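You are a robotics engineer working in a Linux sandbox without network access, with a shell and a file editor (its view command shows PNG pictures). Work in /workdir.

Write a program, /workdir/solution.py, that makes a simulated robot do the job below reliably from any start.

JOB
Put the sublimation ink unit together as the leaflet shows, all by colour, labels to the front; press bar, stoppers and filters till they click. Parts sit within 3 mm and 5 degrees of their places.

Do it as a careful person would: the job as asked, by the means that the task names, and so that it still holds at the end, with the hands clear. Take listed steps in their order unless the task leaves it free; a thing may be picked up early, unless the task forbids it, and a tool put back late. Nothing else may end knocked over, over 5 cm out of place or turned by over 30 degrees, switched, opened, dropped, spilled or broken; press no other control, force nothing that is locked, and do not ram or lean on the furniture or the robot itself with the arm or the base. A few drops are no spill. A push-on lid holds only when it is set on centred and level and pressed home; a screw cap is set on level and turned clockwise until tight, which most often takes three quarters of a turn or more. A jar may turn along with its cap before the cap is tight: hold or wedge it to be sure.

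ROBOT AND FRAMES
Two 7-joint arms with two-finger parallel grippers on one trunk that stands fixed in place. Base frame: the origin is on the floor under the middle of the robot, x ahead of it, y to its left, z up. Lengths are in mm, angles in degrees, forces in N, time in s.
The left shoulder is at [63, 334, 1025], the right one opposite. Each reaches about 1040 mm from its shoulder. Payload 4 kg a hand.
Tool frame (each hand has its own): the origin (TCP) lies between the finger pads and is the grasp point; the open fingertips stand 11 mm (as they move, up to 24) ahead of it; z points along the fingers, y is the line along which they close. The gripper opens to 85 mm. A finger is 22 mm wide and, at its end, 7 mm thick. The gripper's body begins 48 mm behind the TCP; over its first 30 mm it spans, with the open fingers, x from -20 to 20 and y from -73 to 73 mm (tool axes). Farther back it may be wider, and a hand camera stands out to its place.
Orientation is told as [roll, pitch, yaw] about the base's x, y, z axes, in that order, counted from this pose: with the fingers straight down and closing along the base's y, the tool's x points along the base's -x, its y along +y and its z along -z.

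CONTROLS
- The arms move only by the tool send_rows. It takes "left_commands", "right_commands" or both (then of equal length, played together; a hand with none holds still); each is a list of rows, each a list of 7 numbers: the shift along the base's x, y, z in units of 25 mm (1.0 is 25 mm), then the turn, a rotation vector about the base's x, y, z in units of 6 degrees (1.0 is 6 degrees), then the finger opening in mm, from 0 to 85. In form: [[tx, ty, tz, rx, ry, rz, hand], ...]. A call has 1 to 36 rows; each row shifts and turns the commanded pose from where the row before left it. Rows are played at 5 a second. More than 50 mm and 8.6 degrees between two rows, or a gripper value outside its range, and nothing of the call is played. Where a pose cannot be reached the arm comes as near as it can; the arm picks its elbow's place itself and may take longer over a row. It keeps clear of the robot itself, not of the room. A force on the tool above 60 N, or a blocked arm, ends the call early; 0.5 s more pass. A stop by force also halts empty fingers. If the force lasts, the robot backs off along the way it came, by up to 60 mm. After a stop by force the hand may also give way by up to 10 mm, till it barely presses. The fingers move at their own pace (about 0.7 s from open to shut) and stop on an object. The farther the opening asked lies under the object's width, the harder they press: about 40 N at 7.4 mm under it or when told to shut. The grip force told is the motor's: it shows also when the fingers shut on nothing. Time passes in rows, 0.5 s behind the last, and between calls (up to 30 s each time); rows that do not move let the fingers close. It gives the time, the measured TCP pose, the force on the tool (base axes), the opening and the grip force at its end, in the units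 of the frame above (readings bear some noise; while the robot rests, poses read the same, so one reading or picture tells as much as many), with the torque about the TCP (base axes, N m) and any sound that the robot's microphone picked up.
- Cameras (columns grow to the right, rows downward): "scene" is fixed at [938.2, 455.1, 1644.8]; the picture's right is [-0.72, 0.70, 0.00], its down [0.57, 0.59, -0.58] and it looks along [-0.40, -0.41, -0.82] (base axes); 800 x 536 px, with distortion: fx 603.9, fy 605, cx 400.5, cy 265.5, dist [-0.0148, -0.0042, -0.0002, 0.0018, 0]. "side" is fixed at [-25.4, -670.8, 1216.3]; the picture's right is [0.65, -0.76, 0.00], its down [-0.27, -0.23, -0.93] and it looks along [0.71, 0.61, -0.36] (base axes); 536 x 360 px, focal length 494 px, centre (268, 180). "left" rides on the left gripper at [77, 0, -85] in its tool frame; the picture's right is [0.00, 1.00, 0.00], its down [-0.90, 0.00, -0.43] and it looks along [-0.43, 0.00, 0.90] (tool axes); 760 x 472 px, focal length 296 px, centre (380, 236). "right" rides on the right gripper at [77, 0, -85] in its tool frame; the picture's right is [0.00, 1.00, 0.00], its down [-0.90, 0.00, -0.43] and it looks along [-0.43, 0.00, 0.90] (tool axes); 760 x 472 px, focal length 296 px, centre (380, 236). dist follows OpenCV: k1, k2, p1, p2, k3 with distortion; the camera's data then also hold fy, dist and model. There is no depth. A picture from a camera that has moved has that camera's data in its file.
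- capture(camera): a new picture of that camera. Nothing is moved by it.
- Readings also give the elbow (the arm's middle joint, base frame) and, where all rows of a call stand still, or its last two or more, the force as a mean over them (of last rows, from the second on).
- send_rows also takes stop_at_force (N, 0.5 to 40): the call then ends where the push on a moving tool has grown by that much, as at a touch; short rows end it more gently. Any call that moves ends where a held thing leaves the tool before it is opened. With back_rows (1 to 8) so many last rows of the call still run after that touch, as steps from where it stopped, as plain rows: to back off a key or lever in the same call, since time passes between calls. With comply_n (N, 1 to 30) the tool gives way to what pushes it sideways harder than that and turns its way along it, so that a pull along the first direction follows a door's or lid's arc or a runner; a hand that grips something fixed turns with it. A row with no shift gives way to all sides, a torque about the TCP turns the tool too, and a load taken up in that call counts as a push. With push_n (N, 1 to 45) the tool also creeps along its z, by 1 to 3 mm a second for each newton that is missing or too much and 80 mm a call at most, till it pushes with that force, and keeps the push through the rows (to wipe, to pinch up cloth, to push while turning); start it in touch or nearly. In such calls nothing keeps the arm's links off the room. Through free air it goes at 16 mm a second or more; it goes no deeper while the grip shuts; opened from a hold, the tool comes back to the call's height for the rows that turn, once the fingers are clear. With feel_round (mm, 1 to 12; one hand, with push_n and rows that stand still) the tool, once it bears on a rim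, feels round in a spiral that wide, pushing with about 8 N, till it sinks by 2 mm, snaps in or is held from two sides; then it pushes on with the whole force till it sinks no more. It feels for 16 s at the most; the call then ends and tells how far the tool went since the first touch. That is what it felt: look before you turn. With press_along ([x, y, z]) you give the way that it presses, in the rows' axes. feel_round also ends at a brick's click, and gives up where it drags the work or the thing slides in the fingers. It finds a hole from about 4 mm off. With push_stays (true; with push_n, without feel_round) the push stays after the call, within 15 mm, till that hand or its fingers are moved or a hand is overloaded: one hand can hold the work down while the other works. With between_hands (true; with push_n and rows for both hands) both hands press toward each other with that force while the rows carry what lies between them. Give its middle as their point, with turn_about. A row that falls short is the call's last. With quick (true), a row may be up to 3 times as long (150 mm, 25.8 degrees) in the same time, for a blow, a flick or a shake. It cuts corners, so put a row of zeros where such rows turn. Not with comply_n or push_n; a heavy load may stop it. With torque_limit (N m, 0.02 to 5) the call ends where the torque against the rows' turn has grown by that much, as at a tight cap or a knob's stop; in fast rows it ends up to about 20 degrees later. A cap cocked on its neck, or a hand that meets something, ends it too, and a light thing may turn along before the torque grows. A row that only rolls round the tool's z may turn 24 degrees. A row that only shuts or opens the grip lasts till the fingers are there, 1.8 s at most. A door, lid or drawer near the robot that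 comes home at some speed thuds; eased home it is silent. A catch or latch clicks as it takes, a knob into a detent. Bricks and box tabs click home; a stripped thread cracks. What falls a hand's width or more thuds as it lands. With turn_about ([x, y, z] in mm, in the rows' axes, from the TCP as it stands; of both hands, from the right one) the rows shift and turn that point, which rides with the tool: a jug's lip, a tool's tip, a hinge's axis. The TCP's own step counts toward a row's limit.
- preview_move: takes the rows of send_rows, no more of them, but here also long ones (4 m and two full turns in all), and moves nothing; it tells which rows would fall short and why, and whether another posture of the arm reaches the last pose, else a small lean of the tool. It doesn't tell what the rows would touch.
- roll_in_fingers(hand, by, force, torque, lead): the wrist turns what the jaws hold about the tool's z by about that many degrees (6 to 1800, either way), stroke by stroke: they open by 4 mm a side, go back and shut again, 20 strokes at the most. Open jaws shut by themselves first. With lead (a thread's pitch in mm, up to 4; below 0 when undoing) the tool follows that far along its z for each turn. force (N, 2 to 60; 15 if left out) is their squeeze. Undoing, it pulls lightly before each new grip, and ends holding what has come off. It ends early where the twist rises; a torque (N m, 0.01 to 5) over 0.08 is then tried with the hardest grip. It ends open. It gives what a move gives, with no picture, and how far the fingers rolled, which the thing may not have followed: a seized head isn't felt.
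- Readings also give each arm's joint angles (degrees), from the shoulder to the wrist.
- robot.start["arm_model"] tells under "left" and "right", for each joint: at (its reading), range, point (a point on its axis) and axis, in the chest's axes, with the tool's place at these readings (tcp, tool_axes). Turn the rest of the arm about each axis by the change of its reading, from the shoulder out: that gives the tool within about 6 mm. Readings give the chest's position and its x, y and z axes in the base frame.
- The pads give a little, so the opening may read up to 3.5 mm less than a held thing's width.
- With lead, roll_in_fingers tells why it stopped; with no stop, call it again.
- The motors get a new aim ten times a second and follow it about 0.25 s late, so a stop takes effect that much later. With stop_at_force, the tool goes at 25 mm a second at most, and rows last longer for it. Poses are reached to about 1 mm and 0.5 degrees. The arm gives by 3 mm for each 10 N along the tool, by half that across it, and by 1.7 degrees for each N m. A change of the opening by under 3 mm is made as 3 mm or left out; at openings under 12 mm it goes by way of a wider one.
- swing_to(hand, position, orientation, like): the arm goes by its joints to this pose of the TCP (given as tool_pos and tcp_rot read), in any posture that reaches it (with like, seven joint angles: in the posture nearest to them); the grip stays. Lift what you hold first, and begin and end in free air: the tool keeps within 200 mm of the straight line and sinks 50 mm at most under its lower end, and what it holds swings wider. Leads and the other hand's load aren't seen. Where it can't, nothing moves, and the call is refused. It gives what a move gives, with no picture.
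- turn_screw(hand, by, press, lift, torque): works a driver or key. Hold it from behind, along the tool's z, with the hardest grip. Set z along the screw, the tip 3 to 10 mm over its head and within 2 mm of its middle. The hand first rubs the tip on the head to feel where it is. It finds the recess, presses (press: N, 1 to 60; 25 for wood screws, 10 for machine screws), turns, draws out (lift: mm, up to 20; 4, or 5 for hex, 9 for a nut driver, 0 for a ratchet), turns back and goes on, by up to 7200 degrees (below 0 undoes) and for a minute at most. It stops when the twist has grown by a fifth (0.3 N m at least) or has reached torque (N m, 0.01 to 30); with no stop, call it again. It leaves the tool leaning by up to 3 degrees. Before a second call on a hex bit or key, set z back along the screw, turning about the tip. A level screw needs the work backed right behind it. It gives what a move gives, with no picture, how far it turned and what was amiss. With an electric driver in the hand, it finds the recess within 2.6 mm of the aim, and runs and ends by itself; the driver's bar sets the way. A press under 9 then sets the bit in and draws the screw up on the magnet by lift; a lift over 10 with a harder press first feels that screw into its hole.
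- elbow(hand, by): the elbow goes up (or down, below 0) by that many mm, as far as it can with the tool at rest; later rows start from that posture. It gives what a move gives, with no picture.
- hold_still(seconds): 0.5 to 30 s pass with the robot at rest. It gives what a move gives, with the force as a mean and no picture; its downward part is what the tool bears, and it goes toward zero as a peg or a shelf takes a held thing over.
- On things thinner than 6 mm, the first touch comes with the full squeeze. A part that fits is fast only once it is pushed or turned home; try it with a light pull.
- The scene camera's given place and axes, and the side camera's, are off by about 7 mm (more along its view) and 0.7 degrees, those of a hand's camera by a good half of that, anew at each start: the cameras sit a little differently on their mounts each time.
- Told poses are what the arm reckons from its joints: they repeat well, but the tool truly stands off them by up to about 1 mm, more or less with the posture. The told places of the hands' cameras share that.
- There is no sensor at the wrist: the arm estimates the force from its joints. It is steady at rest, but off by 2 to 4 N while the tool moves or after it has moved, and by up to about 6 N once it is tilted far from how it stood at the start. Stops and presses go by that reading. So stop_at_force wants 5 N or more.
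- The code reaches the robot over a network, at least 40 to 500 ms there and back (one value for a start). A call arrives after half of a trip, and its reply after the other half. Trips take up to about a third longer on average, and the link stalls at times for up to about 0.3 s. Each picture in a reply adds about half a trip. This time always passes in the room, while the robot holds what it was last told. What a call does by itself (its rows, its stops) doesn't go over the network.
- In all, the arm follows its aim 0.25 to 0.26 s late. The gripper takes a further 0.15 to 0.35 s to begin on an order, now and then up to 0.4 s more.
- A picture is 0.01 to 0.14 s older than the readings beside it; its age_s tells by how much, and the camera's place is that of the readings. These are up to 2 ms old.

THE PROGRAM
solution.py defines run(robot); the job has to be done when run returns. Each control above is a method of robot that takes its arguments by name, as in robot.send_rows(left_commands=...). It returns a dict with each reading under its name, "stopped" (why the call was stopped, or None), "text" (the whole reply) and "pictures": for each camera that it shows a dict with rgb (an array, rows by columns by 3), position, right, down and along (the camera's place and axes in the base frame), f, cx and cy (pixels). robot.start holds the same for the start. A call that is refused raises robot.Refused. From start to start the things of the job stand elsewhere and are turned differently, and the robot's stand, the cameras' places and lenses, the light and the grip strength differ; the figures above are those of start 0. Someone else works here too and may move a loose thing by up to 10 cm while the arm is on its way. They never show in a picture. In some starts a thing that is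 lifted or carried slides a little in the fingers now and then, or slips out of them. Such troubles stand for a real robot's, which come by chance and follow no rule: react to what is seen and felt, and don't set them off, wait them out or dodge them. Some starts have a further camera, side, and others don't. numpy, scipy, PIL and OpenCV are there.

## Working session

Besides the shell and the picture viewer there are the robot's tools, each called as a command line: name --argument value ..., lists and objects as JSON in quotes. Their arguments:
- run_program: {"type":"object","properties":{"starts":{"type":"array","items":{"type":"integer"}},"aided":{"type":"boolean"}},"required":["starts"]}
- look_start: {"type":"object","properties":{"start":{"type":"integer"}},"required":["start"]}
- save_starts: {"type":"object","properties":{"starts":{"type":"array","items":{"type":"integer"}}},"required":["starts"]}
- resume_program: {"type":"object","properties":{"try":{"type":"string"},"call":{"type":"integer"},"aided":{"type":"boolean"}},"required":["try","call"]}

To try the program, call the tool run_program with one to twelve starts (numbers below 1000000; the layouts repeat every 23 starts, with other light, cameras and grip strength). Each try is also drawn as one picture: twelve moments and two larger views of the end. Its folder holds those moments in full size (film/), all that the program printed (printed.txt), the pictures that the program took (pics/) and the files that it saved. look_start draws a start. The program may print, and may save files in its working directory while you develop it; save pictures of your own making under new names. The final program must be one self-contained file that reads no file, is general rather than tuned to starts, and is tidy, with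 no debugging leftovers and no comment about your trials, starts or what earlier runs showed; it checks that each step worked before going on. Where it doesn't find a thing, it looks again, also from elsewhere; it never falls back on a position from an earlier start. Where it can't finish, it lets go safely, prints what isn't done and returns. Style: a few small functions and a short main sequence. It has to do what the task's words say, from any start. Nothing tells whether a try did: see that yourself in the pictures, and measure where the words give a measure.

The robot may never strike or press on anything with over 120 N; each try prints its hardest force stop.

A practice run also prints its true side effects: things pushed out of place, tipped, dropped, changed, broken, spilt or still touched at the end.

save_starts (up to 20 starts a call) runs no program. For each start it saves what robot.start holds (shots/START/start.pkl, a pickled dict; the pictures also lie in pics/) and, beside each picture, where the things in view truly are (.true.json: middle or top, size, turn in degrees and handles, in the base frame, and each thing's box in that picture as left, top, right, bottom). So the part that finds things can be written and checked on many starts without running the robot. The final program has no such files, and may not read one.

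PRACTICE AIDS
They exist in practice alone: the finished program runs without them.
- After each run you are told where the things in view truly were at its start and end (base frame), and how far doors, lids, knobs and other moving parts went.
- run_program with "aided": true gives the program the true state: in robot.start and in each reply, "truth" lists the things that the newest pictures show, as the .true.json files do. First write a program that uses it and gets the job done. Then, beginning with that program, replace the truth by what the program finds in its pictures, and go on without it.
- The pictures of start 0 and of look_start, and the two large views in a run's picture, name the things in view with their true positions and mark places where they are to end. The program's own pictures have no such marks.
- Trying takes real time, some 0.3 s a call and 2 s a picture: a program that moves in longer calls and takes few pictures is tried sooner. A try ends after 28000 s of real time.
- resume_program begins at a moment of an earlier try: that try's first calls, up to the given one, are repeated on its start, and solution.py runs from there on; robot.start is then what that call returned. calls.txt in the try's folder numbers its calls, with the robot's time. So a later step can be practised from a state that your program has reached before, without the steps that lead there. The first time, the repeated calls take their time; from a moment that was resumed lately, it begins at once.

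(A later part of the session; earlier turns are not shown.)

```bash
cd /workdir && cat src/f_move.py src/d_bench.py src/d_grip.py
```

```text
# ---------------------------------------------------------------- getting about

HEADROOM = TABLE + 150  # the height over which hand and load travel


def leeway(bench, hand, track, spheres, name):
    """For each row of joint angles: the gaps to known things, to clutter and to the table."""
    tools, arm = hand.arm(track)
    known, clutter = bench.room(tools, spheres, name)
    other = bench.hands[hand is bench.hands[0]].nook_arm
    known = np.min([known, bench.from_wall(arm[:5]).min(0) - 55, np.linalg.norm(arm[:, :, None] - other, axis=3).min((0, 2)) - 170], 0)
    return np.c_[known, np.minimum(clutter, bench.from_clutter(arm[:5]).min(0) - 55), lowest(tools, spheres) - TABLE]


def awkwardness(bench, hand, tools, spheres, name=None):
    """The cost of each tool pose by reach and room; infinite where the hand cannot be."""
    if len(tools) > 1000:
        return np.concatenate([awkwardness(bench, hand, half, spheres, name) for half in np.array_split(tools, 2)])
    joints, cost = hand.postures(tools)
    cost[(lowest(tools, spheres) < TABLE - .7) | (lowest(tools, spheres[spheres[:, 2] < -40]) < TABLE + 5)] = np.inf
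    chosen = np.flatnonzero(np.isfinite(cost))
    if len(chosen):
        known, clutter, _ = leeway(bench, hand, joints[chosen], spheres, name).T
        cost[chosen] += np.where(known > -1, 8 / np.maximum(known, .3), np.inf) + np.maximum(15 - clutter, 0) ** 2 / 25
    return cost


def overhead(bench, hand, pose, spheres, name):
    """The pose raised straight up into free air, as far as reach and room allow."""
    need = max(HEADROOM - lowest(pose[None], spheres)[0], 0)
    poses = np.array([raised(pose, rise) for rise in np.arange(0, need + 10, 10)])
    gaps = bench.from_wall(placed(poses, spheres)) - spheres[:, 3]
    fine = np.isfinite(hand.postures(poses)[1]) & (gaps.min(1) >= min(gaps[0].min(), 10))
    return poses[np.cumprod(fine[1:]).sum()]


def levelled(pose, load):
    """The tool pose turned so that a tank in the hand stands upright."""
    if not load or load[0][0] != "tank":
        return pose
    up = (pose @ load[1])[:3, 2]
    axis = np.cross(up, Z)
    return nudged(pose, turn=axis / (np.linalg.norm(axis) + 1e-9) * np.degrees(np.arccos(np.clip(up[2], -1, 1))))


def route(bench, hand, first, last, spheres, load, rounds=1):
    """Joint angles to swing through from first to last: straight, or else by a detour. None if there is no way."""
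    name = load and load[0]
    upright = name in TANKS and (hand.links(np.array([first, last]))[0] @ load[1])[:, 2, 2].min() > .95
    wanted = np.minimum(leeway(bench, hand, np.array([first, last]), spheres, name).min(0) - 3, [20, 20, 110])
    for spread in np.tile(np.linspace(0, 40, 200), rounds):
        corners_ = [first, last]
        if spread:
            via = (first + last) / 2 + spread * RANDOM.normal([0, -.3, 0, 0, 0, 0, 0], [.5, .25, 0, .5, .7, .7, 1])
            tool = levelled(hand.links(via[None])[0][0], load)
            via = hand.postures(tool[None])[0][0] if upright else via
            if hand.strain(via) > 2 or tool[2, 3] > 1400:
                continue
            corners_.insert(1, via)
        stops = np.vstack([first] + [np.linspace(start, end, int(max(abs(end - start) / ([45] * 6 + [130]))) + 2)[1:]
                                     for start, end in itertools.pairwise(corners_)])
        track = np.vstack([np.linspace(start, end, 9) for start, end in itertools.pairwise(stops)])
        if upright and (hand.links(track)[0] @ load[1])[:, 2, 2].min() < .93:
            continue
        if (leeway(bench, hand, track, spheres, name) >= wanted).all():
            if spread: log('   detour %.0f' % spread)  #D
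            return stops[1:]
    return None


def travel(bench, hand, goal):
    """Bring the hand to a pose by way of free air, after the other hand has made room."""
    for other in bench.hands:
        if other is not hand and not other.parked:
            park(bench, other)
    go(bench, hand, goal)


def leave_wall(bench, hand):
    """Where the elbow is close to the wall, turn the whole arm away from it before anything else."""
    track = hand.joints - np.outer(np.arange(0, 50, 5), hand.signs * np.eye(7)[0])
    gaps = bench.from_wall(hand.arm(track)[1][:5]).min(0) - 55
    if gaps[0] < -25:
        hand.swing(track[np.minimum(gaps, 0).argmax()])


def go(bench, hand, goal):
    spheres, hand.parked = hand.bulk(), False
    hand.move(overhead(bench, hand, hand.aim, spheres, hand.name()))
    leave_wall(bench, hand)
    over = overhead(bench, hand, goal, spheres, hand.name())
    stops = route(bench, hand, hand.joints, hand.postures(over[None])[0][0], spheres, hand.load, rounds=6)
    if stops is None:
        raise NoWay("there is no free way")
    for joints in stops:
        hand.swing(joints)
    hand.move(goal)


def park(bench, hand):
    poses = np.array([levelled(nudged(hand.nook, Z * rise, Z * yaw), hand.load) for rise in (0, -50, -100) for yaw in (0, 45, -45, 90, -90, 180)])
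    go(bench, hand, poses[(hand.postures(poses)[1] + np.arange(len(poses)) / 5).argmin()])
    hand.parked = True


# ---------------------------------------------------------------- planning a move

SLACKS = {12: 0, 6: 1.5}  # how much wider than a thing the fingers may open to take it, and at what cost
HOVER, DROP = 50, 2.5  # how high the hand waits over a thing, and how far a plug may drop into the block
SWEEP = 55  # how far the fingertips go to push a thing out of a corner
EASY, REGRIP = 9, 3  # the cost up to which a move is made at once, and that of setting a thing down on the way
Plan = collections.namedtuple("Plan", "cost hand grip width slack pick target final")


def alike(kind, pose):
    """The frames in which a thing of this kind lies just as it does in this one."""
    spins = range(0, 360, 10) if kind in PLUGS else (0, 180) if kind == "bar" else (0,)
    return np.array([pose @ frame(turn=Z * spin) for spin in spins])


def stances(bench, hand, name, poses, ways, slack):
    """For each grip (rows) and each pose of the thing (columns): the cost of the hand being there."""
    costs = np.full((len(ways), len(poses)), np.inf)
    tools = poses @ np.array([grip for grip, _, _ in ways])[:, None]
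    for width in {width for _, width, _ in ways}:
        chosen = (abs(tools[..., 2, 1]) < .2) & (tools[..., 2, 2] < .1) & np.array([[other == width] for _, other, _ in ways])
        costs[chosen] = 0
        for rise in (0, HOVER):
            if chosen.any():
                here = awkwardness(bench, hand, raised(tools[chosen], rise), hand_balls(width + slack), name)
                costs[chosen] = np.maximum(costs[chosen], here)
                chosen &= np.isfinite(costs)
    return costs + 6 * abs(tools[..., 2, 1])


def seats(bench, name):
    """Poses at which to let go of a part in its place, and their costs: a tank may slide down the last bit."""
    if name[0] == "tank":
        return np.array([raised(bench.seat(name), rise) for rise in (0, 6, 12, 18)]), np.array([0, .7, 1.5, 3])
    return alike(name[0], bench.seat(name)), 0


def clearings(bench, name, rest):
    """Poses in which a thing that rests like this can be set down for a while: turned all ways at the most open spots of the table."""
    poses, centred = [], nudged(rest, [*-middle(SHAPES[name[0]], rest)[:2], 0])
    cells = np.dstack([GRID, np.full(GRID.shape[:2], TABLE)])
    space = np.min([bench.from_things(name), bench.from_clutter(cells), bench.from_wall(cells) - 60, GRID[..., 0] - bench.front], 0)
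    merit = np.minimum(space, 130 if name == BAR else 70) - np.linalg.norm(GRID - [580, 130], axis=2) / 12 - np.maximum(GRID[..., 0] - 660, 0)
    for _ in range(3):
        spot = GRID.reshape(-1, 2)[merit.argmax()]
        merit[np.linalg.norm(GRID - spot, axis=2) < 100] -= 100
        poses += [frame([*spot, 0], Z * yaw) @ centred for yaw in range(0, 360, 24)]
    return poses


def stopovers(bench, name):
    """Where a part can wait to be taken another way: on the table, or a plug upright in a free hole of the block."""
    kind, now = name[0], bench.things[name]
    turn, height, _ = RESTS[kind][0]
    poses = [] if kind in PLUGS and now[2, 2] > .9 else clearings(bench, name, frame(Z * (TABLE + height), turn))
    if kind not in PLUGS and now[2, 2] < .9:
        poses += clearings(bench, name, now)
    if kind in PLUGS and BLOCK in bench.things:
        poses += [raised(hole, DROP) for hole in holes(kind, bench.things[BLOCK])
                  if all(distance(hole, pose) > 15 for pose in bench.things.values())]
    return np.array([alike(kind, pose) for pose in poses])


def options(bench, name, targets, places, final):
    """Plans for the cheapest ways to take a thing and to put it at one of the targets, grip by grip."""
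    ways, starts, plans = grips(name[0]), alike(name[0], bench.things[name]), []
    for (hand, costs), (slack, extra) in itertools.product(zip(bench.hands, places), SLACKS.items()):
        for (grip, width, cost), pick, place in zip(ways, stances(bench, hand, name, starts, ways, slack), costs):
            plans += [Plan(cost + extra + pick[i] + place[j], hand, grip, width, slack, starts[i], targets[j], final)
                      for i, j in itertools.product(pick.argsort()[:2], place.argsort()[:2])]
    return [plan for plan in plans if np.isfinite(plan.cost)]


def hemmed_in(bench, name):
    """Whether a plug will be hard to get at once the parts before it are in their places."""
    later, ways = bench.ahead(name), grips(name[0])
    return min(stances(later, hand, name, alike(name[0], later.things[name]), ways, max(SLACKS)).min() for hand in bench.hands) > 6


def plan_move(bench, name, whim, final=True):
    """The best way to bring a part to its place, or else to a spot from which that is easier. None if there is no way.
    A fallen tank is stood up first, to see which way it faces."""
    kind, ways, later = name[0], grips(name[0]), bench.ahead(name)
    targets, extra = seats(later, name)
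    places = [stances(later, hand, name, targets, ways, 1) + extra for hand in bench.hands]
    plans = options(bench, name, targets, places, True) if final and (kind != "tank" or bench.things[name][2, 2] > .9) else []
    rests = stopovers(bench, name)
    if min([plan.cost for plan in plans], default=np.inf) > EASY and len(rests):
        stays = np.array([stances(bench, hand, name, np.concatenate(rests), ways, max(SLACKS)) for hand in bench.hands])
        visits = stays.reshape(*stays.shape[:2], *rests.shape[:2]).min(3)
        taking = visits + np.array([cost for _, _, cost in ways])[:, None]
        onward = (taking + np.min(places, 2)[..., None]).min((0, 1)) + 40 * (kind == "tank") * (rests[:, 0, 2, 2] < .9)
        onward = np.minimum(onward, (taking + (visits / 2 + onward + REGRIP).min(2)[..., None]).min((0, 1))).clip(0, 40)
        plans += options(bench, name, np.concatenate(rests), stays / 2 + onward.repeat(rests.shape[1]) + REGRIP, False)
    for plan in sorted(plans, key=lambda plan: plan.cost + RANDOM.uniform(0, whim))[:25]:
        load = name, inverse(plan.grip)
        spheres = load_balls(kind, load[1], plan.width)
        ends = [overhead(bench, plan.hand, raised(end @ plan.grip, HOVER), spheres, name) for end in (plan.pick, plan.target)]
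        pick, target = plan.hand.postures(np.array(ends))[0]
        legs = (plan.hand.joints, pick, hand_balls(plan.width + plan.slack), None), (pick, target, spheres, load)
        if all(route(bench, plan.hand, *leg) is not None for leg in legs):
            return plan
    return None


def plan_sweep(bench, name, count=3000):
    """A hand, its pose behind a thing that cannot be taken, and the way to push it into the open with the shut fingertips."""
    pose, body, spheres = bench.things[name], balls(SHAPES[name[0]]), hand_balls(0)
    centre, ways = middle(SHAPES[name[0]], pose), turns(Z, RANDOM.uniform(0, 360, count)).apply(X)
    behind = ((centre - apply(pose, body[:, :3])) @ ways.T + body[:, 3:]).max(0) + RANDOM.uniform(10, 22, count)
    leans = Rotation.from_euler("ZYZ", RANDOM.uniform(0, [360, 50, 360], (count, 3)), degrees=True).as_matrix()
    tools = np.array([pinch(centre - way * back, -lean[:, 2], lean[:, 1], 0) for way, back, lean in zip(ways, behind, leans)])
    heights = RANDOM.uniform(2, min(13, 2 * body[:, 3].max() - 4), count)
    tools[:, 2, 3] += lowest(pose[None], body) + heights - lowest(tools, spheres)

    def pushed(poses, share):
        return np.array([nudged(start, way * share) for start, way in zip(poses, ways * SWEEP)])

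    gaps = [np.minimum(*bench.room(pushed([pose] * count, share), body, name)) for share in (.2, .5, 1)]
    costs = np.where(np.min(gaps, 0) > -3, 80 / np.maximum(gaps[-1], 1), np.inf) + heights / 4
    costs = np.tile(costs + np.maximum(bench.front + 60 - centre[0] - ways[:, 0] * SWEEP, 0), (2, 1))
    for hand, cost in zip(bench.hands, costs):
        for poses, moving in ((tools, None), (raised(tools, HOVER), None), (pushed(tools, .5), name), (pushed(tools, 1), name)):
            cost[np.isfinite(cost)] += awkwardness(bench, hand, poses[np.isfinite(cost)], spheres, moving) / 2
    which, index = cheapest(costs, "there is no way to take it")
    return bench.hands[which], tools[index], ways[index] * SWEEP


def cheapest(costs, trouble):
    if not np.isfinite(costs.min()):
        raise Trouble(trouble)
    return np.unravel_index(costs.argmin(), costs.shape)


def plan_drop(bench, hand):
    """Where on the table the load can be left as it sits in the hand."""
    name, hold = hand.load
    targets = np.array([pose for rest in clearings(bench, name, bench.things[name]) for pose in alike(name[0], rest)])
    costs = stances(bench, hand, name, raised(targets, 4), [(inverse(hold), round(hand.gap), 0)], 1)[0]
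    return targets[cheapest(costs, "there is no place to set it down")]


def plan_push(bench, name):
    """A free hand and its pose for pushing down on a part with the shut fingertips."""
    top, tools = apply(bench.seat(name), Z * height_of(SHAPES[name[0]])), []
    leans = np.array(list(itertools.product((0, 12, 24, 36), range(0, 360, 15), (-1, 1))))
    for lean, yaw, side in leans:
        ahead, closing, across = apply(frame(turn=Z * yaw) @ frame(turn=Y * lean), [-Z, Y * side, X])
        tools.append(pinch(top - across * 8 * bool(lean), ahead, closing, 0))
    tools = np.array(tools)
    costs = np.array([np.maximum(*(awkwardness(bench, hand, raised(tools, rise), hand_balls(0), name) for rise in (-3, 30)))
                      + leans[:, 0] / 8 + abs(hand.postures(tools)[0] - hand.joints).max(1) / 150 for hand in bench.hands])
    which, index = cheapest(costs, "it cannot be pressed")
    return bench.hands[which], tools[index]


# ---------------------------------------------------------------- what stands on the table

LOW, TALL, WIDE = 60, 275, 144  # heights allowed for unknown things, and the width from which one counts as tall


class Bench:
    def __init__(self, hands):
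        self.hands, self.things, self.leads = hands, {}, {}
        self.handled, self.offered, self.done = set(), set(), []  # taken up, brought over their places, home
        self.wall, self.front, self.clutter = 480, 450, []

    def solids(self, *without):
        tubes = [(TUBES, self.things[HOLDER])] if HOLDER in self.things and HOLDER not in without else []
        return [(SHAPES[name[0]], pose) for name, pose in self.things.items() if name not in without] + tubes

    def others(self, *names):
        """What else stands on the table."""
        return self.solids(*names, *[hand.name() for hand in self.hands])

    def loads(self):
        return [(SHAPES[hand.name()[0]], hand.pose @ hand.load[1]) for hand in self.hands if hand.load]

    def place(self, name, pose):
        """Note where a thing is; parts that are mounted go along with the holder."""
        if name == HOLDER:
            for part in self.done:
                self.things[part] = pose @ inverse(self.things[HOLDER]) @ self.things[part]
        self.things[name] = pose

    def seat(self, name):
        """Where a part belongs."""
        return self.things[HOLDER] @ mounting(name)

    def mount(self, name):
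        self.things[name] = self.seat(name)
        self.done.append(name)

    def ahead(self, name):
        """The bench as it will be when this part's turn has come."""
        later = copy.copy(self)
        later.things = dict(self.things)
        for part in ORDER[:ORDER.index(name)]:
            if part not in self.done:
                later.things[part] = later.seat(part)
        return later

    def from_things(self, *without):
        """For each cell of the grid, its distance from the known things."""
        free = np.ones(GRID.shape[:2], np.uint8)
        for shape, pose in self.solids(*without):
            cells = (apply(pose, corners(shape).reshape(-1, 3))[:, :2] - GRID[0, 0]) / CELL
            cv2.fillConvexPoly(free, cv2.convexHull(cells[:, ::-1].astype(np.int32)), 0)
        return ndimage.distance_transform_edt(free) * CELL

    def chart(self, views):
        """Find the ends of the dark table top, and whatever else covers it in all views."""
        masks, xs, ys = [unhidden(view, []) for view in views], GRID[:, 0, 0], GRID[0, :, 1]
        edges = ndimage.uniform_filter(agreed(views, masks, GRID, TABLE).real, 3)
        self.wall = ys[(edges[xs > 560].mean(0) * (ys > 200)).argmax()]
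        self.front = xs[(edges[:, ys < self.wall].mean(1) * (xs > 420)).argmin()]
        brights = [cv2.morphologyEx(view.smooth.max(2), cv2.MORPH_CLOSE, np.ones((13, 13))) for view in views]
        darkest = np.min([np.where(view.flattened(mask, GRID, TABLE) > 0, view.flattened(bright, GRID, TABLE), 255)
                          for view, mask, bright in zip(views, masks, brights)], 0)
        top = (GRID[..., 0] > self.front + 8) & (GRID[..., 1] < self.wall - 8)
        covered = top & (darkest > 1.5 * np.median(darkest[top]) + 12) & (self.from_things() > 20)
        depth = ndimage.distance_transform_edt(ndimage.binary_fill_holes(covered)) * CELL
        self.clutter = []
        for height, half in ((LOW, 14), (TALL, WIDE / 2)):
            if depth.max() > half:
                region = (ndimage.distance_transform_edt(depth <= half) * CELL < half * 1.5) & (depth > 0)
                spread = ndimage.distance_transform_edt(~region) - ndimage.distance_transform_edt(region)
                self.clutter.append((TABLE + height, spread * CELL))

    def from_clutter(self, points):
        cells = np.clip(np.round((points[..., :2] - GRID[0, 0]) / CELL).astype(int), 0, np.array(GRID.shape[:2]) - 1)
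        gaps = np.full(points.shape[:-1], 99.)
        for top, spread in self.clutter:
            gaps = np.minimum(gaps, np.maximum(spread[cells[..., 0], cells[..., 1]], points[..., 2] - top))
        return gaps

    def from_wall(self, points):
        """The table's left end is taken for a wall, with a window sill that juts out of it."""
        inward = self.wall - points[..., 1]
        sill = np.hypot(np.maximum(inward - 58, 0), np.maximum(abs(points[..., 2] - 995) - 30, 0))
        return np.minimum(inward, sill)

    def room(self, tools, spheres, name=None):
        """For each tool pose, how far the balls stay from the wall and the known things but the
        named one, and how far from the clutter."""
        centres = placed(tools, spheres)
        wall, clutter = ((gaps(centres) - spheres[:, 3]).min(1) for gaps in (self.from_wall, self.from_clutter))
        return np.minimum(clearance(tools, spheres, self.solids(name)), wall), clutter


# ---------------------------------------------------------------- clearance and grips

def balls(shape):
    """Balls (x, y, z, radius) that fill a shape, with the corners of its slabs as points."""
    found = []
    for round_, *rest in shape:
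        centre, half = np.array(rest[:3]), np.array(rest[3:])
        radius = max(half.min(), 2)
        spans = np.maximum(half - radius, 0) * ([0, 0, 1] if round_ else 1)
        lines = [np.linspace(-span, span, int(span / radius * 1.3 + .6) + 1) * (span > radius / 3.25) for span in spans]
        found += [[*centre + offset, half[0] if round_ and half[0] < 10 else radius] for offset in itertools.product(*lines)]
        if not round_ and half.max() > 15 and half[0] != 19.5:
            found += [[*centre + half * signs, 0] for signs in itertools.product((-1, 1), repeat=3)]
    return np.array(found)


@functools.cache
def hand_balls(opening):
    return balls(np.vstack([gripper(opening), FITTINGS]))


def load_balls(kind, hold, width):
    """Balls that fill the hand and what it holds."""
    spheres = balls(SHAPES[kind])
    return np.vstack([hand_balls(width), np.c_[apply(hold, spheres[:, :3]), spheres[:, 3]]])


def clearance(poses, spheres, obstacles, most=20.0):
    """For each pose, how far the balls stay from the obstacles, a list of (shape, pose)."""
    centres, radii = placed(poses, spheres).reshape(-1, 3), np.tile(spheres[:, 3], len(poses))
    bottoms, gaps = centres[:, 2] - radii, np.full(len(poses), most)
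    for shape, pose in obstacles:
        points = apply(pose, corners(shape).reshape(-1, 3))
        near = np.flatnonzero(bottoms < points[:, 2].max() + most)
        for axis, low, high in zip((0, 1), points.min(0), points.max(0)):
            near = near[abs(centres[near, axis] - (low + high) / 2) - radii[near] < (high - low) / 2 + most]
        near = near[gaps[near // len(spheres)] > -5]
        for part in np.array_split(near, len(near) // 20000 + 1):
            np.minimum.at(gaps, part // len(spheres), outside(shape, apply(inverse(pose), centres[part])).min(1) - radii[part])
    return gaps


def lowest(poses, spheres):
    return (poses[:, 2, :3] @ spheres[:, :3].T + poses[:, 2, 3:] - spheres[:, 3]).min(1)


def pinch(tip, ahead, closing, width):
    """Tool pose with the fingertips at tip, pointing ahead and closing along that axis."""
    tool = np.eye(4)
    tool[:3] = np.c_[np.cross(closing, ahead), closing, ahead, tip - ahead * fingertip(width)]
    return tool


@functools.cache
def grips(kind):
    """Ways to hold a thing, as (tool pose in its frame, its width there, cost)."""
    found = []
    for (closing, width, low, high, bottoms, depths), lean, way in itertools.product(
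            GRIP_FACES[kind], (0, 20, 27, 35, 50, 65, 80, 90, 100, 115, 135), (1,) if kind in PLUGS else (1, -1)):
        across = np.cross(closing, Z) * way
        sine, cosine = np.sin(np.radians(lean)), np.cos(np.radians(lean))
        for bottom, depth in itertools.product(bottoms, depths):
            tip, ahead = Z * (bottom + 11 * sine) + across * (depth - 11 * abs(cosine)), across * sine - Z * cosine
            tool = pinch(tip, ahead, closing, width)
            axis = apply(inverse(tool), np.outer(np.arange(low + .25, high, .5), Z))
            held = np.clip(np.minimum(11 - abs(axis[:, 0]), fingertip(width) - axis[:, 2]) / 3, 0, 1).sum() / 2
            lying = kind in PLUGS and depth < width / 2 and lean > 20
            free = clearance(tool[None], hand_balls(width + 1), [(SHAPES[kind], frame())])[0] > 0
            if held > 3.5 and free and (lean or way > 0) and (bottom > 8 or lying and lean < 90 or kind == "stopper" and lean > 120):
                cost = 12 / min(held, 18) + (lean / 45) ** 2 * (kind == "tank") + (lying and depth < width / 3)
                found.append((tip, ahead, closing, width, cost))
    if kind in PLUGS:  # by its two ends, where a lying plug cannot be had by its sides
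        length, radius = round(SHAPES[kind][-1, [3, 6]].sum()), GRIP_FACES[kind][0][1] / 2
        found += [([radius * depth, aside, length / 2], X, Z, length, 5) for depth, aside in ((.75, 0), (.5, -6.5), (.5, 6.5))]
    return [(pinch(tip, ahead, closing * side, width), width, cost) for tip, ahead, closing, width, cost in found for side in (-1, 1)]
```

```bash
cd /workdir && cat src/a_geom.py src/e_hand.py
```

```text
"""Assemble the sublimation ink unit: tanks, retaining bar, fill stoppers, air filters.

Poses are 4 x 4 matrices (mm). Every thing is a set of boxes and upright cylinders in its own
frame; these shapes serve to find it, to measure its pose and to keep the hands clear of it.
"""
import collections
import contextlib
import copy
import functools
import itertools
import warnings

import cv2
import numpy as np
from scipy import ndimage
from scipy.spatial.transform import Rotation

warnings.filterwarnings("ignore", "Gimbal lock")
X, Y, Z = np.eye(3)
RANDOM = np.random.default_rng(0)


# ---------------------------------------------------------------- poses

def frame(point=(0, 0, 0), turn=(0, 0, 0)):
    """Pose from a point and a rotation vector in degrees."""
    pose = np.eye(4)
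    pose[:3, :3] = cv2.Rodrigues(np.radians(np.asarray(turn, float)))[0]
    pose[:3, 3] = point
    return pose


def inverse(pose):
    return np.linalg.inv(pose)


def apply(pose, points):
    return np.asarray(points) @ pose[:3, :3].T + pose[:3, 3]


def placed(poses, points):
    """The points (first three columns) at each of the poses."""
    return (poses[:, :3, :3] @ points[:, :3].T + poses[:, :3, 3:]).transpose(0, 2, 1)


def nudged(pose, shift=(0, 0, 0), turn=(0, 0, 0)):
    """The pose shifted, and turned about its own origin, along the outer axes."""
    result = frame(turn=turn) @ pose
    result[:3, 3] = pose[:3, 3] + shift
    return result


def raised(poses, height):
    return frame(Z * height) @ poses


def turn_between(start, end):
    return Rotation.from_matrix(end[:3, :3] @ start[:3, :3].T).as_rotvec(degrees=True)


def distance(one, other):
    return np.linalg.norm(one[:3, 3] - other[:3, 3])


# ---------------------------------------------------------------- shapes

def box(x0, x1, y0, y1, z0, z1):
    low, high = np.array([x0, y0, z0]), np.array([x1, y1, z1])
    return [0, *(low + high) / 2, *abs(high - low) / 2]


def rod(diameter, z0, z1, x=0, y=0):
    return [1, x, y, (z0 + z1) / 2, diameter / 2, diameter / 2, (z1 - z0) / 2]


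TABLE = 760
COLOURS = ("cyan", "magenta", "yellow", "black")
POCKET_X = dict(zip(COLOURS, (-63, -21, 21, 63)))
BORE_Y = {"stopper": -21, "filter": 21}
FLOOR, RIM, TANK_TOP, PORT_TOP, PORT_Y, POST_X, POST_TOP, STEM = 7, 39, 80, 88, 16, 93, 87, 7

SHAPES = {name: np.array(parts, float) for name, parts in {
    "holder": [box(-85, 85, y * 25.7, y * 29.8, 4, RIM) for y in (-1, 1)]
    + [box(x - 3.3, x + 3.3, -25.7, 25.7, 4, RIM) for x in (-42, 0, 42)]
    + [box(x * 80.7, x * 85, -25.7, 25.7, 4, RIM) for x in (-1, 1)]
    + [rod(10, 4, POST_TOP, x) for x in (-POST_X, POST_X)]
    + [rod(5, POST_TOP, 96, x) for x in (-POST_X, POST_X)]
    + [box(-102.5, 167, -36.5, 36.5, 0, 4), box(107.5, 160, -26, 19.5, 4, 40.5)],
    "tank": [box(-16.8, 16.8, -24.8, 24.8, 0, 55.5), box(-17, 17, -25, 25, 55.5, TANK_TOP),
             rod(13, TANK_TOP, PORT_TOP, 0, -PORT_Y), rod(11, TANK_TOP, PORT_TOP, 0, PORT_Y),
             rod(8, PORT_TOP + .15, PORT_TOP + .2, 0, -PORT_Y), rod(5.2, PORT_TOP + .15, PORT_TOP + .2, 0, PORT_Y)],
    "bar": [box(-87, 87, -4.5, 4.5, 0, 8), box(-11, 11, -3, 3, 8, 38)]
    + [rod(15.3, 0, 8, x) for x in (-POST_X, POST_X)] + [rod(6.2, 8.15, 8.2, x) for x in (-POST_X, POST_X)],
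    "stopper": [rod(7.6, .5, STEM), rod(14, STEM, 19.8)],
    "filter": [rod(5, .3, STEM), rod(10.2, STEM, 12), rod(17, 12, 21), rod(13, 21, 23.5), rod(5.2, 23.5, 30)],
    "block": [box(-80, 80, -36, 36, 0, 12)]
    + [rod(bore, 12.15, 12.2, x, y) for x in POCKET_X.values() for y, bore in zip(BORE_Y.values(), (8.4, 5.8))],
}.items()}
TUBES = np.array([box(-68, 156, 29, 36, 0, 22), box(111, 156, 10, 35.5, 0, 54)])
FITTINGS = np.array([box(58, 102, -24, 24, -118, -76), box(30, 85, -20, 20, -145, -115),
                     box(35, 78, -46, 46, -186, -150), box(-54, -26, -22, 22, -134, -86)])
PLUGS = ("stopper", "filter")
HOLDER, BLOCK, BAR = ("holder", None), ("block", None), ("bar", None)
# Where a part may come to lie if it falls: on what, at which point, and within what reach of it.
LEDGES = {"tank": [(HOLDER, (0, 0, RIM), 130)], "bar": [(HOLDER, (0, 0, FLOOR + TANK_TOP), 100)]} | dict.fromkeys(
    PLUGS, [(BLOCK, (0, 0, 12), 90), (HOLDER, (134, -3, 40.5), 40), (HOLDER, (0, 0, FLOOR + TANK_TOP), 100)])
TANKS = [("tank", colour) for colour in COLOURS]
ORDER = [*TANKS, BAR, *itertools.product(PLUGS, ("magenta", "yellow", "cyan", "black"))]

# Faces to pinch: closing axis, width, from and to what height the face runs, and trial places for
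# the pad (height of its lowest corner, how far its leading corner passes the thing's axis).
GRIP_FACES = {
    "tank": [(Y, 50, 40, 80, (54, 64), (11,)), (X, 34, 40, 80, (54, 64), (0, 11))],
    "bar": [(X, 22, 9, 38, (11, 19), (3.5, 7, 11)), (Y, 6, 9, 38, (11, 19), (11,))],
    "stopper": [(X, 14, STEM, 20, (0, 4, 6, 9, 12.5), (4.2, 5.8, 9, 13, 17))],
    "filter": [(X, 17, 12, 21, (2, 6, 9.5, 12.5), (5.4, 7.2, 11, 15, 19))],
}


def mounting(name):
    """A part's place in the holder's frame."""
    kind, colour = name
    if kind in PLUGS:
        return frame([POCKET_X[colour], PORT_Y if kind == "filter" else -PORT_Y, FLOOR + PORT_TOP - STEM])
    return frame(Z * POST_TOP if name == BAR else [POCKET_X[colour], 0, FLOOR])


def on_end(kind, pose):
    """Whether this is a plug that stands on one of its ends."""
    return kind in PLUGS and abs(pose[2, 2]) > .9


def height_of(shape):
    return (shape[:, 3] + shape[:, 6]).max()


def middle(shape, pose):
    return apply(pose, Z * height_of(shape) / 2)


def fingertip(gap):
    """How far the fingertips stand ahead of the TCP at this opening."""
    return np.sqrt(57.5 ** 2 - (gap / 2 - 5.6) ** 2) - 33


def gripper(gap):
    """Fingers, linkage, body, camera and wrist in the tool frame."""
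    tip, half = fingertip(gap), gap / 2
    parts = [box(-20, 20, -30, 30, -78, -48), rod(80, -150, -78), rod(88, -350, -142)]
    for side in (-1, 1):
        parts += [box(-11, 11, side * half, side * (half + 7), tip - 37.5, tip),
                  box(-8, 8, side * (half + 7), side * (half + 13), tip - 40, tip - 7)]
        for share in np.linspace(0, 1, 5):
            y, z = (half + 7.5) * (1 - share) + 13 * share, (tip - 44) * (1 - share) - 77 * share
            parts.append(box(-19.5, 19.5, side * (y - 6.5), side * (y + 6.5), z - 6, z + 6))
            y, z = (half + 25) * (1 - share) + (50 + gap / 7) * share, (tip - 50) * (1 - share) - (62 + gap / 4) * share
            parts.append(box(-14, 14, side * (y - 14), side * (y + 7), z - 7, z + 7))
    return np.array(parts, float)


def outside(shape, points):
    """Distance of each point (rows) from each solid (columns); below zero inside."""
    x, y, z = abs(points.T[:, :, None] - shape.T[1:4, None])
    round_ = shape[:, 0] == 1
    x[:, round_], y[:, round_] = np.hypot(x[:, round_], y[:, round_]), -1e3
    excess = np.array([x, y, z]) - shape.T[4:, None]
    return np.sqrt((np.maximum(excess, 0) ** 2).sum(0)) + np.minimum(excess.max(0), 0)


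def hidden(shape, points, eye, grow=0.0):
    """Which points the shape hides from the eye."""
    start, ray = (eye - shape[:, 1:4])[None], (points - eye)[:, None] + 1e-9
    half = np.maximum(shape[:, 4:] + grow, 1e-6)
    near, far = (-half * np.sign(ray) - start) / ray, (half * np.sign(ray) - start) / ray
    a, b = (ray[..., :2] ** 2).sum(2), (ray[..., :2] * start[..., :2]).sum(2)
    root = b * b - a * ((start[..., :2] ** 2).sum(2) - half[:, 0] ** 2)
    round_, width = shape[:, 0] == 1, np.sqrt(np.maximum(root, 0))
    near, far = near.max(2), far.min(2)
    near = np.where(round_, np.maximum(near, (-b - width) / a), near)
    far = np.where(round_, np.minimum(far, (-b + width) / a), far)
    return ((near < far) & (near < 1) & (far > 0)).any(1)


def outline(shape, eye, step):
    """Points on the edges and contours that the eye sees, with their directions."""
    points, tangents, owners = [], [], []
    for index, (round_, *rest) in enumerate(shape):
        centre, half, lines = np.array(rest[:3]), np.array(rest[3:]), []
        if round_:
            angles = np.linspace(0, 2 * np.pi, max(12, int(7 * half[0] / step)), endpoint=False)
            ring = np.c_[np.cos(angles), np.sin(angles), 0 * angles]
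            for end in ((-1, 1) if half[2] > .1 else (1,)):
                points.append(centre + ring * half[0] + Z * end * half[2])
                tangents.append(np.cross(Z, ring))
            away = eye - centre
            spread = np.arccos(min(1, half[0] / max(np.hypot(*away[:2]), 1e-6)))
            for angle in np.arctan2(away[1], away[0]) + np.array([-spread, spread]):
                lines.append((half[0] * np.array([np.cos(angle), np.sin(angle), 0]), 2))
        else:
            for axis, one, other in itertools.product(range(3), (-1, 1), (-1, 1)):
                lines.append((np.roll([0, one, other], axis) * half, axis))
        for offset, axis in lines:
            count = int(2 * half[axis] / step)
            along = np.tile(np.eye(3)[axis], (count, 1))
            points.append(centre + offset + along * (np.arange(count)[:, None] - (count - 1) / 2) * step)
            tangents.append(along)
        owners += [index] * (sum(map(len, points)) - len(owners))
    points, tangents = np.vstack(points), np.vstack(tangents)
    gaps = outside(shape, points)
    gaps[np.arange(len(points)), owners] = 1
    keep = (gaps.min(1) > .1) & ~hidden(shape, points, eye, -.05)
    return points[keep], tangents[keep]


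# ---------------------------------------------------------------- one arm

FINGERS_DOWN = np.diag([-1., 1, -1])


class Trouble(Exception):
    """A step did not go as planned."""


class NoWay(Trouble):
    """The arm cannot get there."""


class Lost(Trouble):
    """A thing is not to be found."""


def turns(axis, angles):
    return Rotation.from_rotvec(np.outer(angles, axis), degrees=True)


class Hand:
    def __init__(self, robot, side):
        self.robot, self.side, self.outward = robot, side, 1 if side == "left" else -1
        model = robot.start["arm_model"][side]
        self.points = np.array(model["point"]) + robot.start["chest position"]
        self.axes, self.zero, self.limits = (np.array(model[key]) for key in ("axis", "at", "range"))
        self.read(robot.start)
        self.first, self.aim, self.opening, self.mount = self.pose, self.pose, 85.0, np.zeros(6)
        self.first_view = View(robot.start["pictures"][side], self.pose, self.gap, self.mount)
        self.lens = inverse(self.pose) @ self.first_view.told
        self.load, self.parked, self.clicks = None, False, 0
        tools, (base, shoulder, _, elbow, _, wrist, _) = self.links(np.vstack([np.zeros(7), np.eye(7)]))
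        self.upright, self.signs = tools[0], np.sign([turn_between(tools[0], tool).sum() for tool in tools[1:]])
        self.shoulder = np.r_[base[0, :2], shoulder[0, 2]]
        self.upper, self.fore, self.hand = np.diff([shoulder[0, 2], elbow[0, 2], wrist[0, 2], tools[0, 2, 3]])
        self.nook = self.facing([340, 325 * self.outward, 1330])
        self.nook_arm = self.arm(self.postures(self.nook[None])[0])[1][:, 0]

    def links(self, track):
        """For each row of joint angles: the tool's pose and the places of the seven joints."""
        link, places = np.tile(np.eye(4), (len(track), 1, 1)), []
        for point, axis, angles in zip(self.points, self.axes, (track - self.zero).T):
            places.append(link[:, :3, :3] @ point + link[:, :3, 3])
            link[:, :3, :3] = link[:, :3, :3] @ turns(axis, angles).as_matrix()
            link[:, :3, 3] = places[-1] - link[:, :3, :3] @ point
        return link @ self.first, places

    def arm(self, track):
        """For each row of joint angles: the tool's pose, and points along the arm from the elbow to the tool."""
        tools, places = self.links(track)
        return tools, np.r_[np.linspace(places[3], places[5], 5), np.linspace(places[5], tools[:, :3, 3], 5)[1:]]

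    def postures(self, poses):
        """For each tool pose: the joint angles with the elbow up, and a cost that is nil in
        comfortable reach and infinite out of reach."""
        x, y, z = (poses[:, :3, 3] - self.hand * poses[:, :3, 2] - self.shoulder).T
        out = np.hypot(x, y)
        span = np.hypot(out, z)
        bend = np.arccos(np.clip((span ** 2 - self.upper ** 2 - self.fore ** 2) / (2 * self.upper * self.fore), -1, 1))
        lean = np.arctan2(out, z) - np.arctan2(self.fore * np.sin(bend), self.upper + self.fore * np.cos(bend))
        heading, lean, bend = np.degrees([np.arctan2(y, x), lean, bend])
        rest = (turns(Z, heading) * turns(Y, lean + bend)).inv().as_matrix() @ poses[:, :3, :3] @ self.upright[:3, :3].T
        spin, nod, roll = Rotation.from_matrix(rest).as_euler("ZYZ", degrees=True).T
        flip = 180 * (abs(spin) > 90)
        joints = np.c_[heading, lean, 0 * lean, bend, spin + flip, np.where(flip, -nod, nod), roll + flip]
        joints = (joints * self.signs + 180) % 360 - 180
        return joints, self.strain(joints)

    def strain(self, joints):
        margins = np.minimum(joints - self.limits[:, 0], self.limits[:, 1] - joints) - [5, 3, 5, 14, 5, 4, 5]
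        return np.where(margins.min(-1) > 0, (np.maximum(20 - margins, 0) ** 2).sum(-1) / 250, np.inf)

    def read(self, reply):
        self.pose = frame(reply[self.side + "_tool_pos"])
        self.pose[:3, :3] = Rotation.from_euler("xyz", reply[self.side + "_tcp_rot"], degrees=True).as_matrix() @ FINGERS_DOWN
        self.gap, self.joints = reply[self.side + "_finger_gap"], np.array(reply[self.side + "_joint angles"])
        self.force, self.reply = np.array(reply[self.side + "_contact_force"]), reply

    def look(self):
        return dev_look(self)  #D
        return View(self.robot.capture(camera=self.side)["pictures"][self.side], self.pose, self.gap, self.mount)

    def sight(self):
        """The direction in which the camera sees the TCP."""
        return -self.pose[:3, :3] @ self.lens[:3, 3] / np.linalg.norm(self.lens[:3, 3])

    def name(self):
        return self.load and self.load[0]

    def bulk(self):
        """Balls that fill the hand and what it holds."""
        return load_balls(self.load[0][0], self.load[1], round(self.gap)) if self.load else hand_balls(round(self.opening))

    def done(self, reply, aim, feeling=False):
        self.read(reply)
        self.aim = self.pose if reply["stopped"] else aim
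        self.clicks += any(sound in (reply.get("heard") or "") for sound in ("snap", "click"))
        state(self)  #D
        if self.load and self.gap < self.opening + 2:
            self.load = None
            raise Trouble("it slipped out of the fingers")
        if reply["stopped"] and not feeling:
            raise Trouble(reply["stopped"])
        return reply["stopped"]

    def play(self, poses, **options):
        """Command these poses, one a row. With options it goes by feel, and tells whether it stopped."""
        rows = [[*(end - start)[:3, 3] / 25, *turn_between(start, end) / 6, self.opening]
                for start, end in itertools.pairwise([self.aim, *poses])]
        reply = self.robot.send_rows(**{self.side + "_commands": np.array(rows).tolist()}, **options)
        return self.done(reply, poses[-1], bool(options))

    def move(self, pose, step=25, **options):
        shift, turn = (pose - self.aim)[:3, 3], turn_between(self.aim, pose)
        count = int(max(np.linalg.norm(shift) / step, np.linalg.norm(turn) / 7)) + 1
        stopped = self.play([nudged(self.aim, shift * share, turn * share) for share in np.arange(1, count + 1) / count], **options)
        if distance(self.pose, self.aim) > 12:
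            raise Trouble("the arm fell short")
        return stopped

    def grip(self, opening):
        self.opening = float(np.clip(opening, 0, 85))
        self.play([self.aim] * 2)

    def reach(self, pose, joints):
        angles = Rotation.from_matrix(pose[:3, :3] @ FINGERS_DOWN).as_euler("xyz", degrees=True)
        self.done(self.robot.swing_to(hand=self.side, position=pose[:3, 3].tolist(), orientation=angles.tolist(), like=joints.tolist()), pose)

    def settle(self):
        """Make the pose at which the tool stands the commanded one, whatever that was."""
        with contextlib.suppress(self.robot.Refused):
            self.reach(self.pose, self.joints)

    def swing(self, joints):
        """Go to these joint angles, row by row if the robot refuses to swing there."""
        *track, pose = self.links(np.linspace(self.joints, joints, 7)[1:])[0]
        try:
            self.reach(pose, joints)
        except self.robot.Refused:
            log('   REFUSED', self.joints, joints)  #D
            for stop in (*track, pose):
                self.move(stop)

    def facing(self, eye, tilt=0.0):
        """The tool pose that sets the camera at eye, looking down, tilted by that much toward the robot."""
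        camera = frame(eye, Y * tilt)
        camera[:3, :3] = camera[:3, :3] @ np.c_[-Y, -X, -Z]
        return camera @ inverse(self.lens)
```

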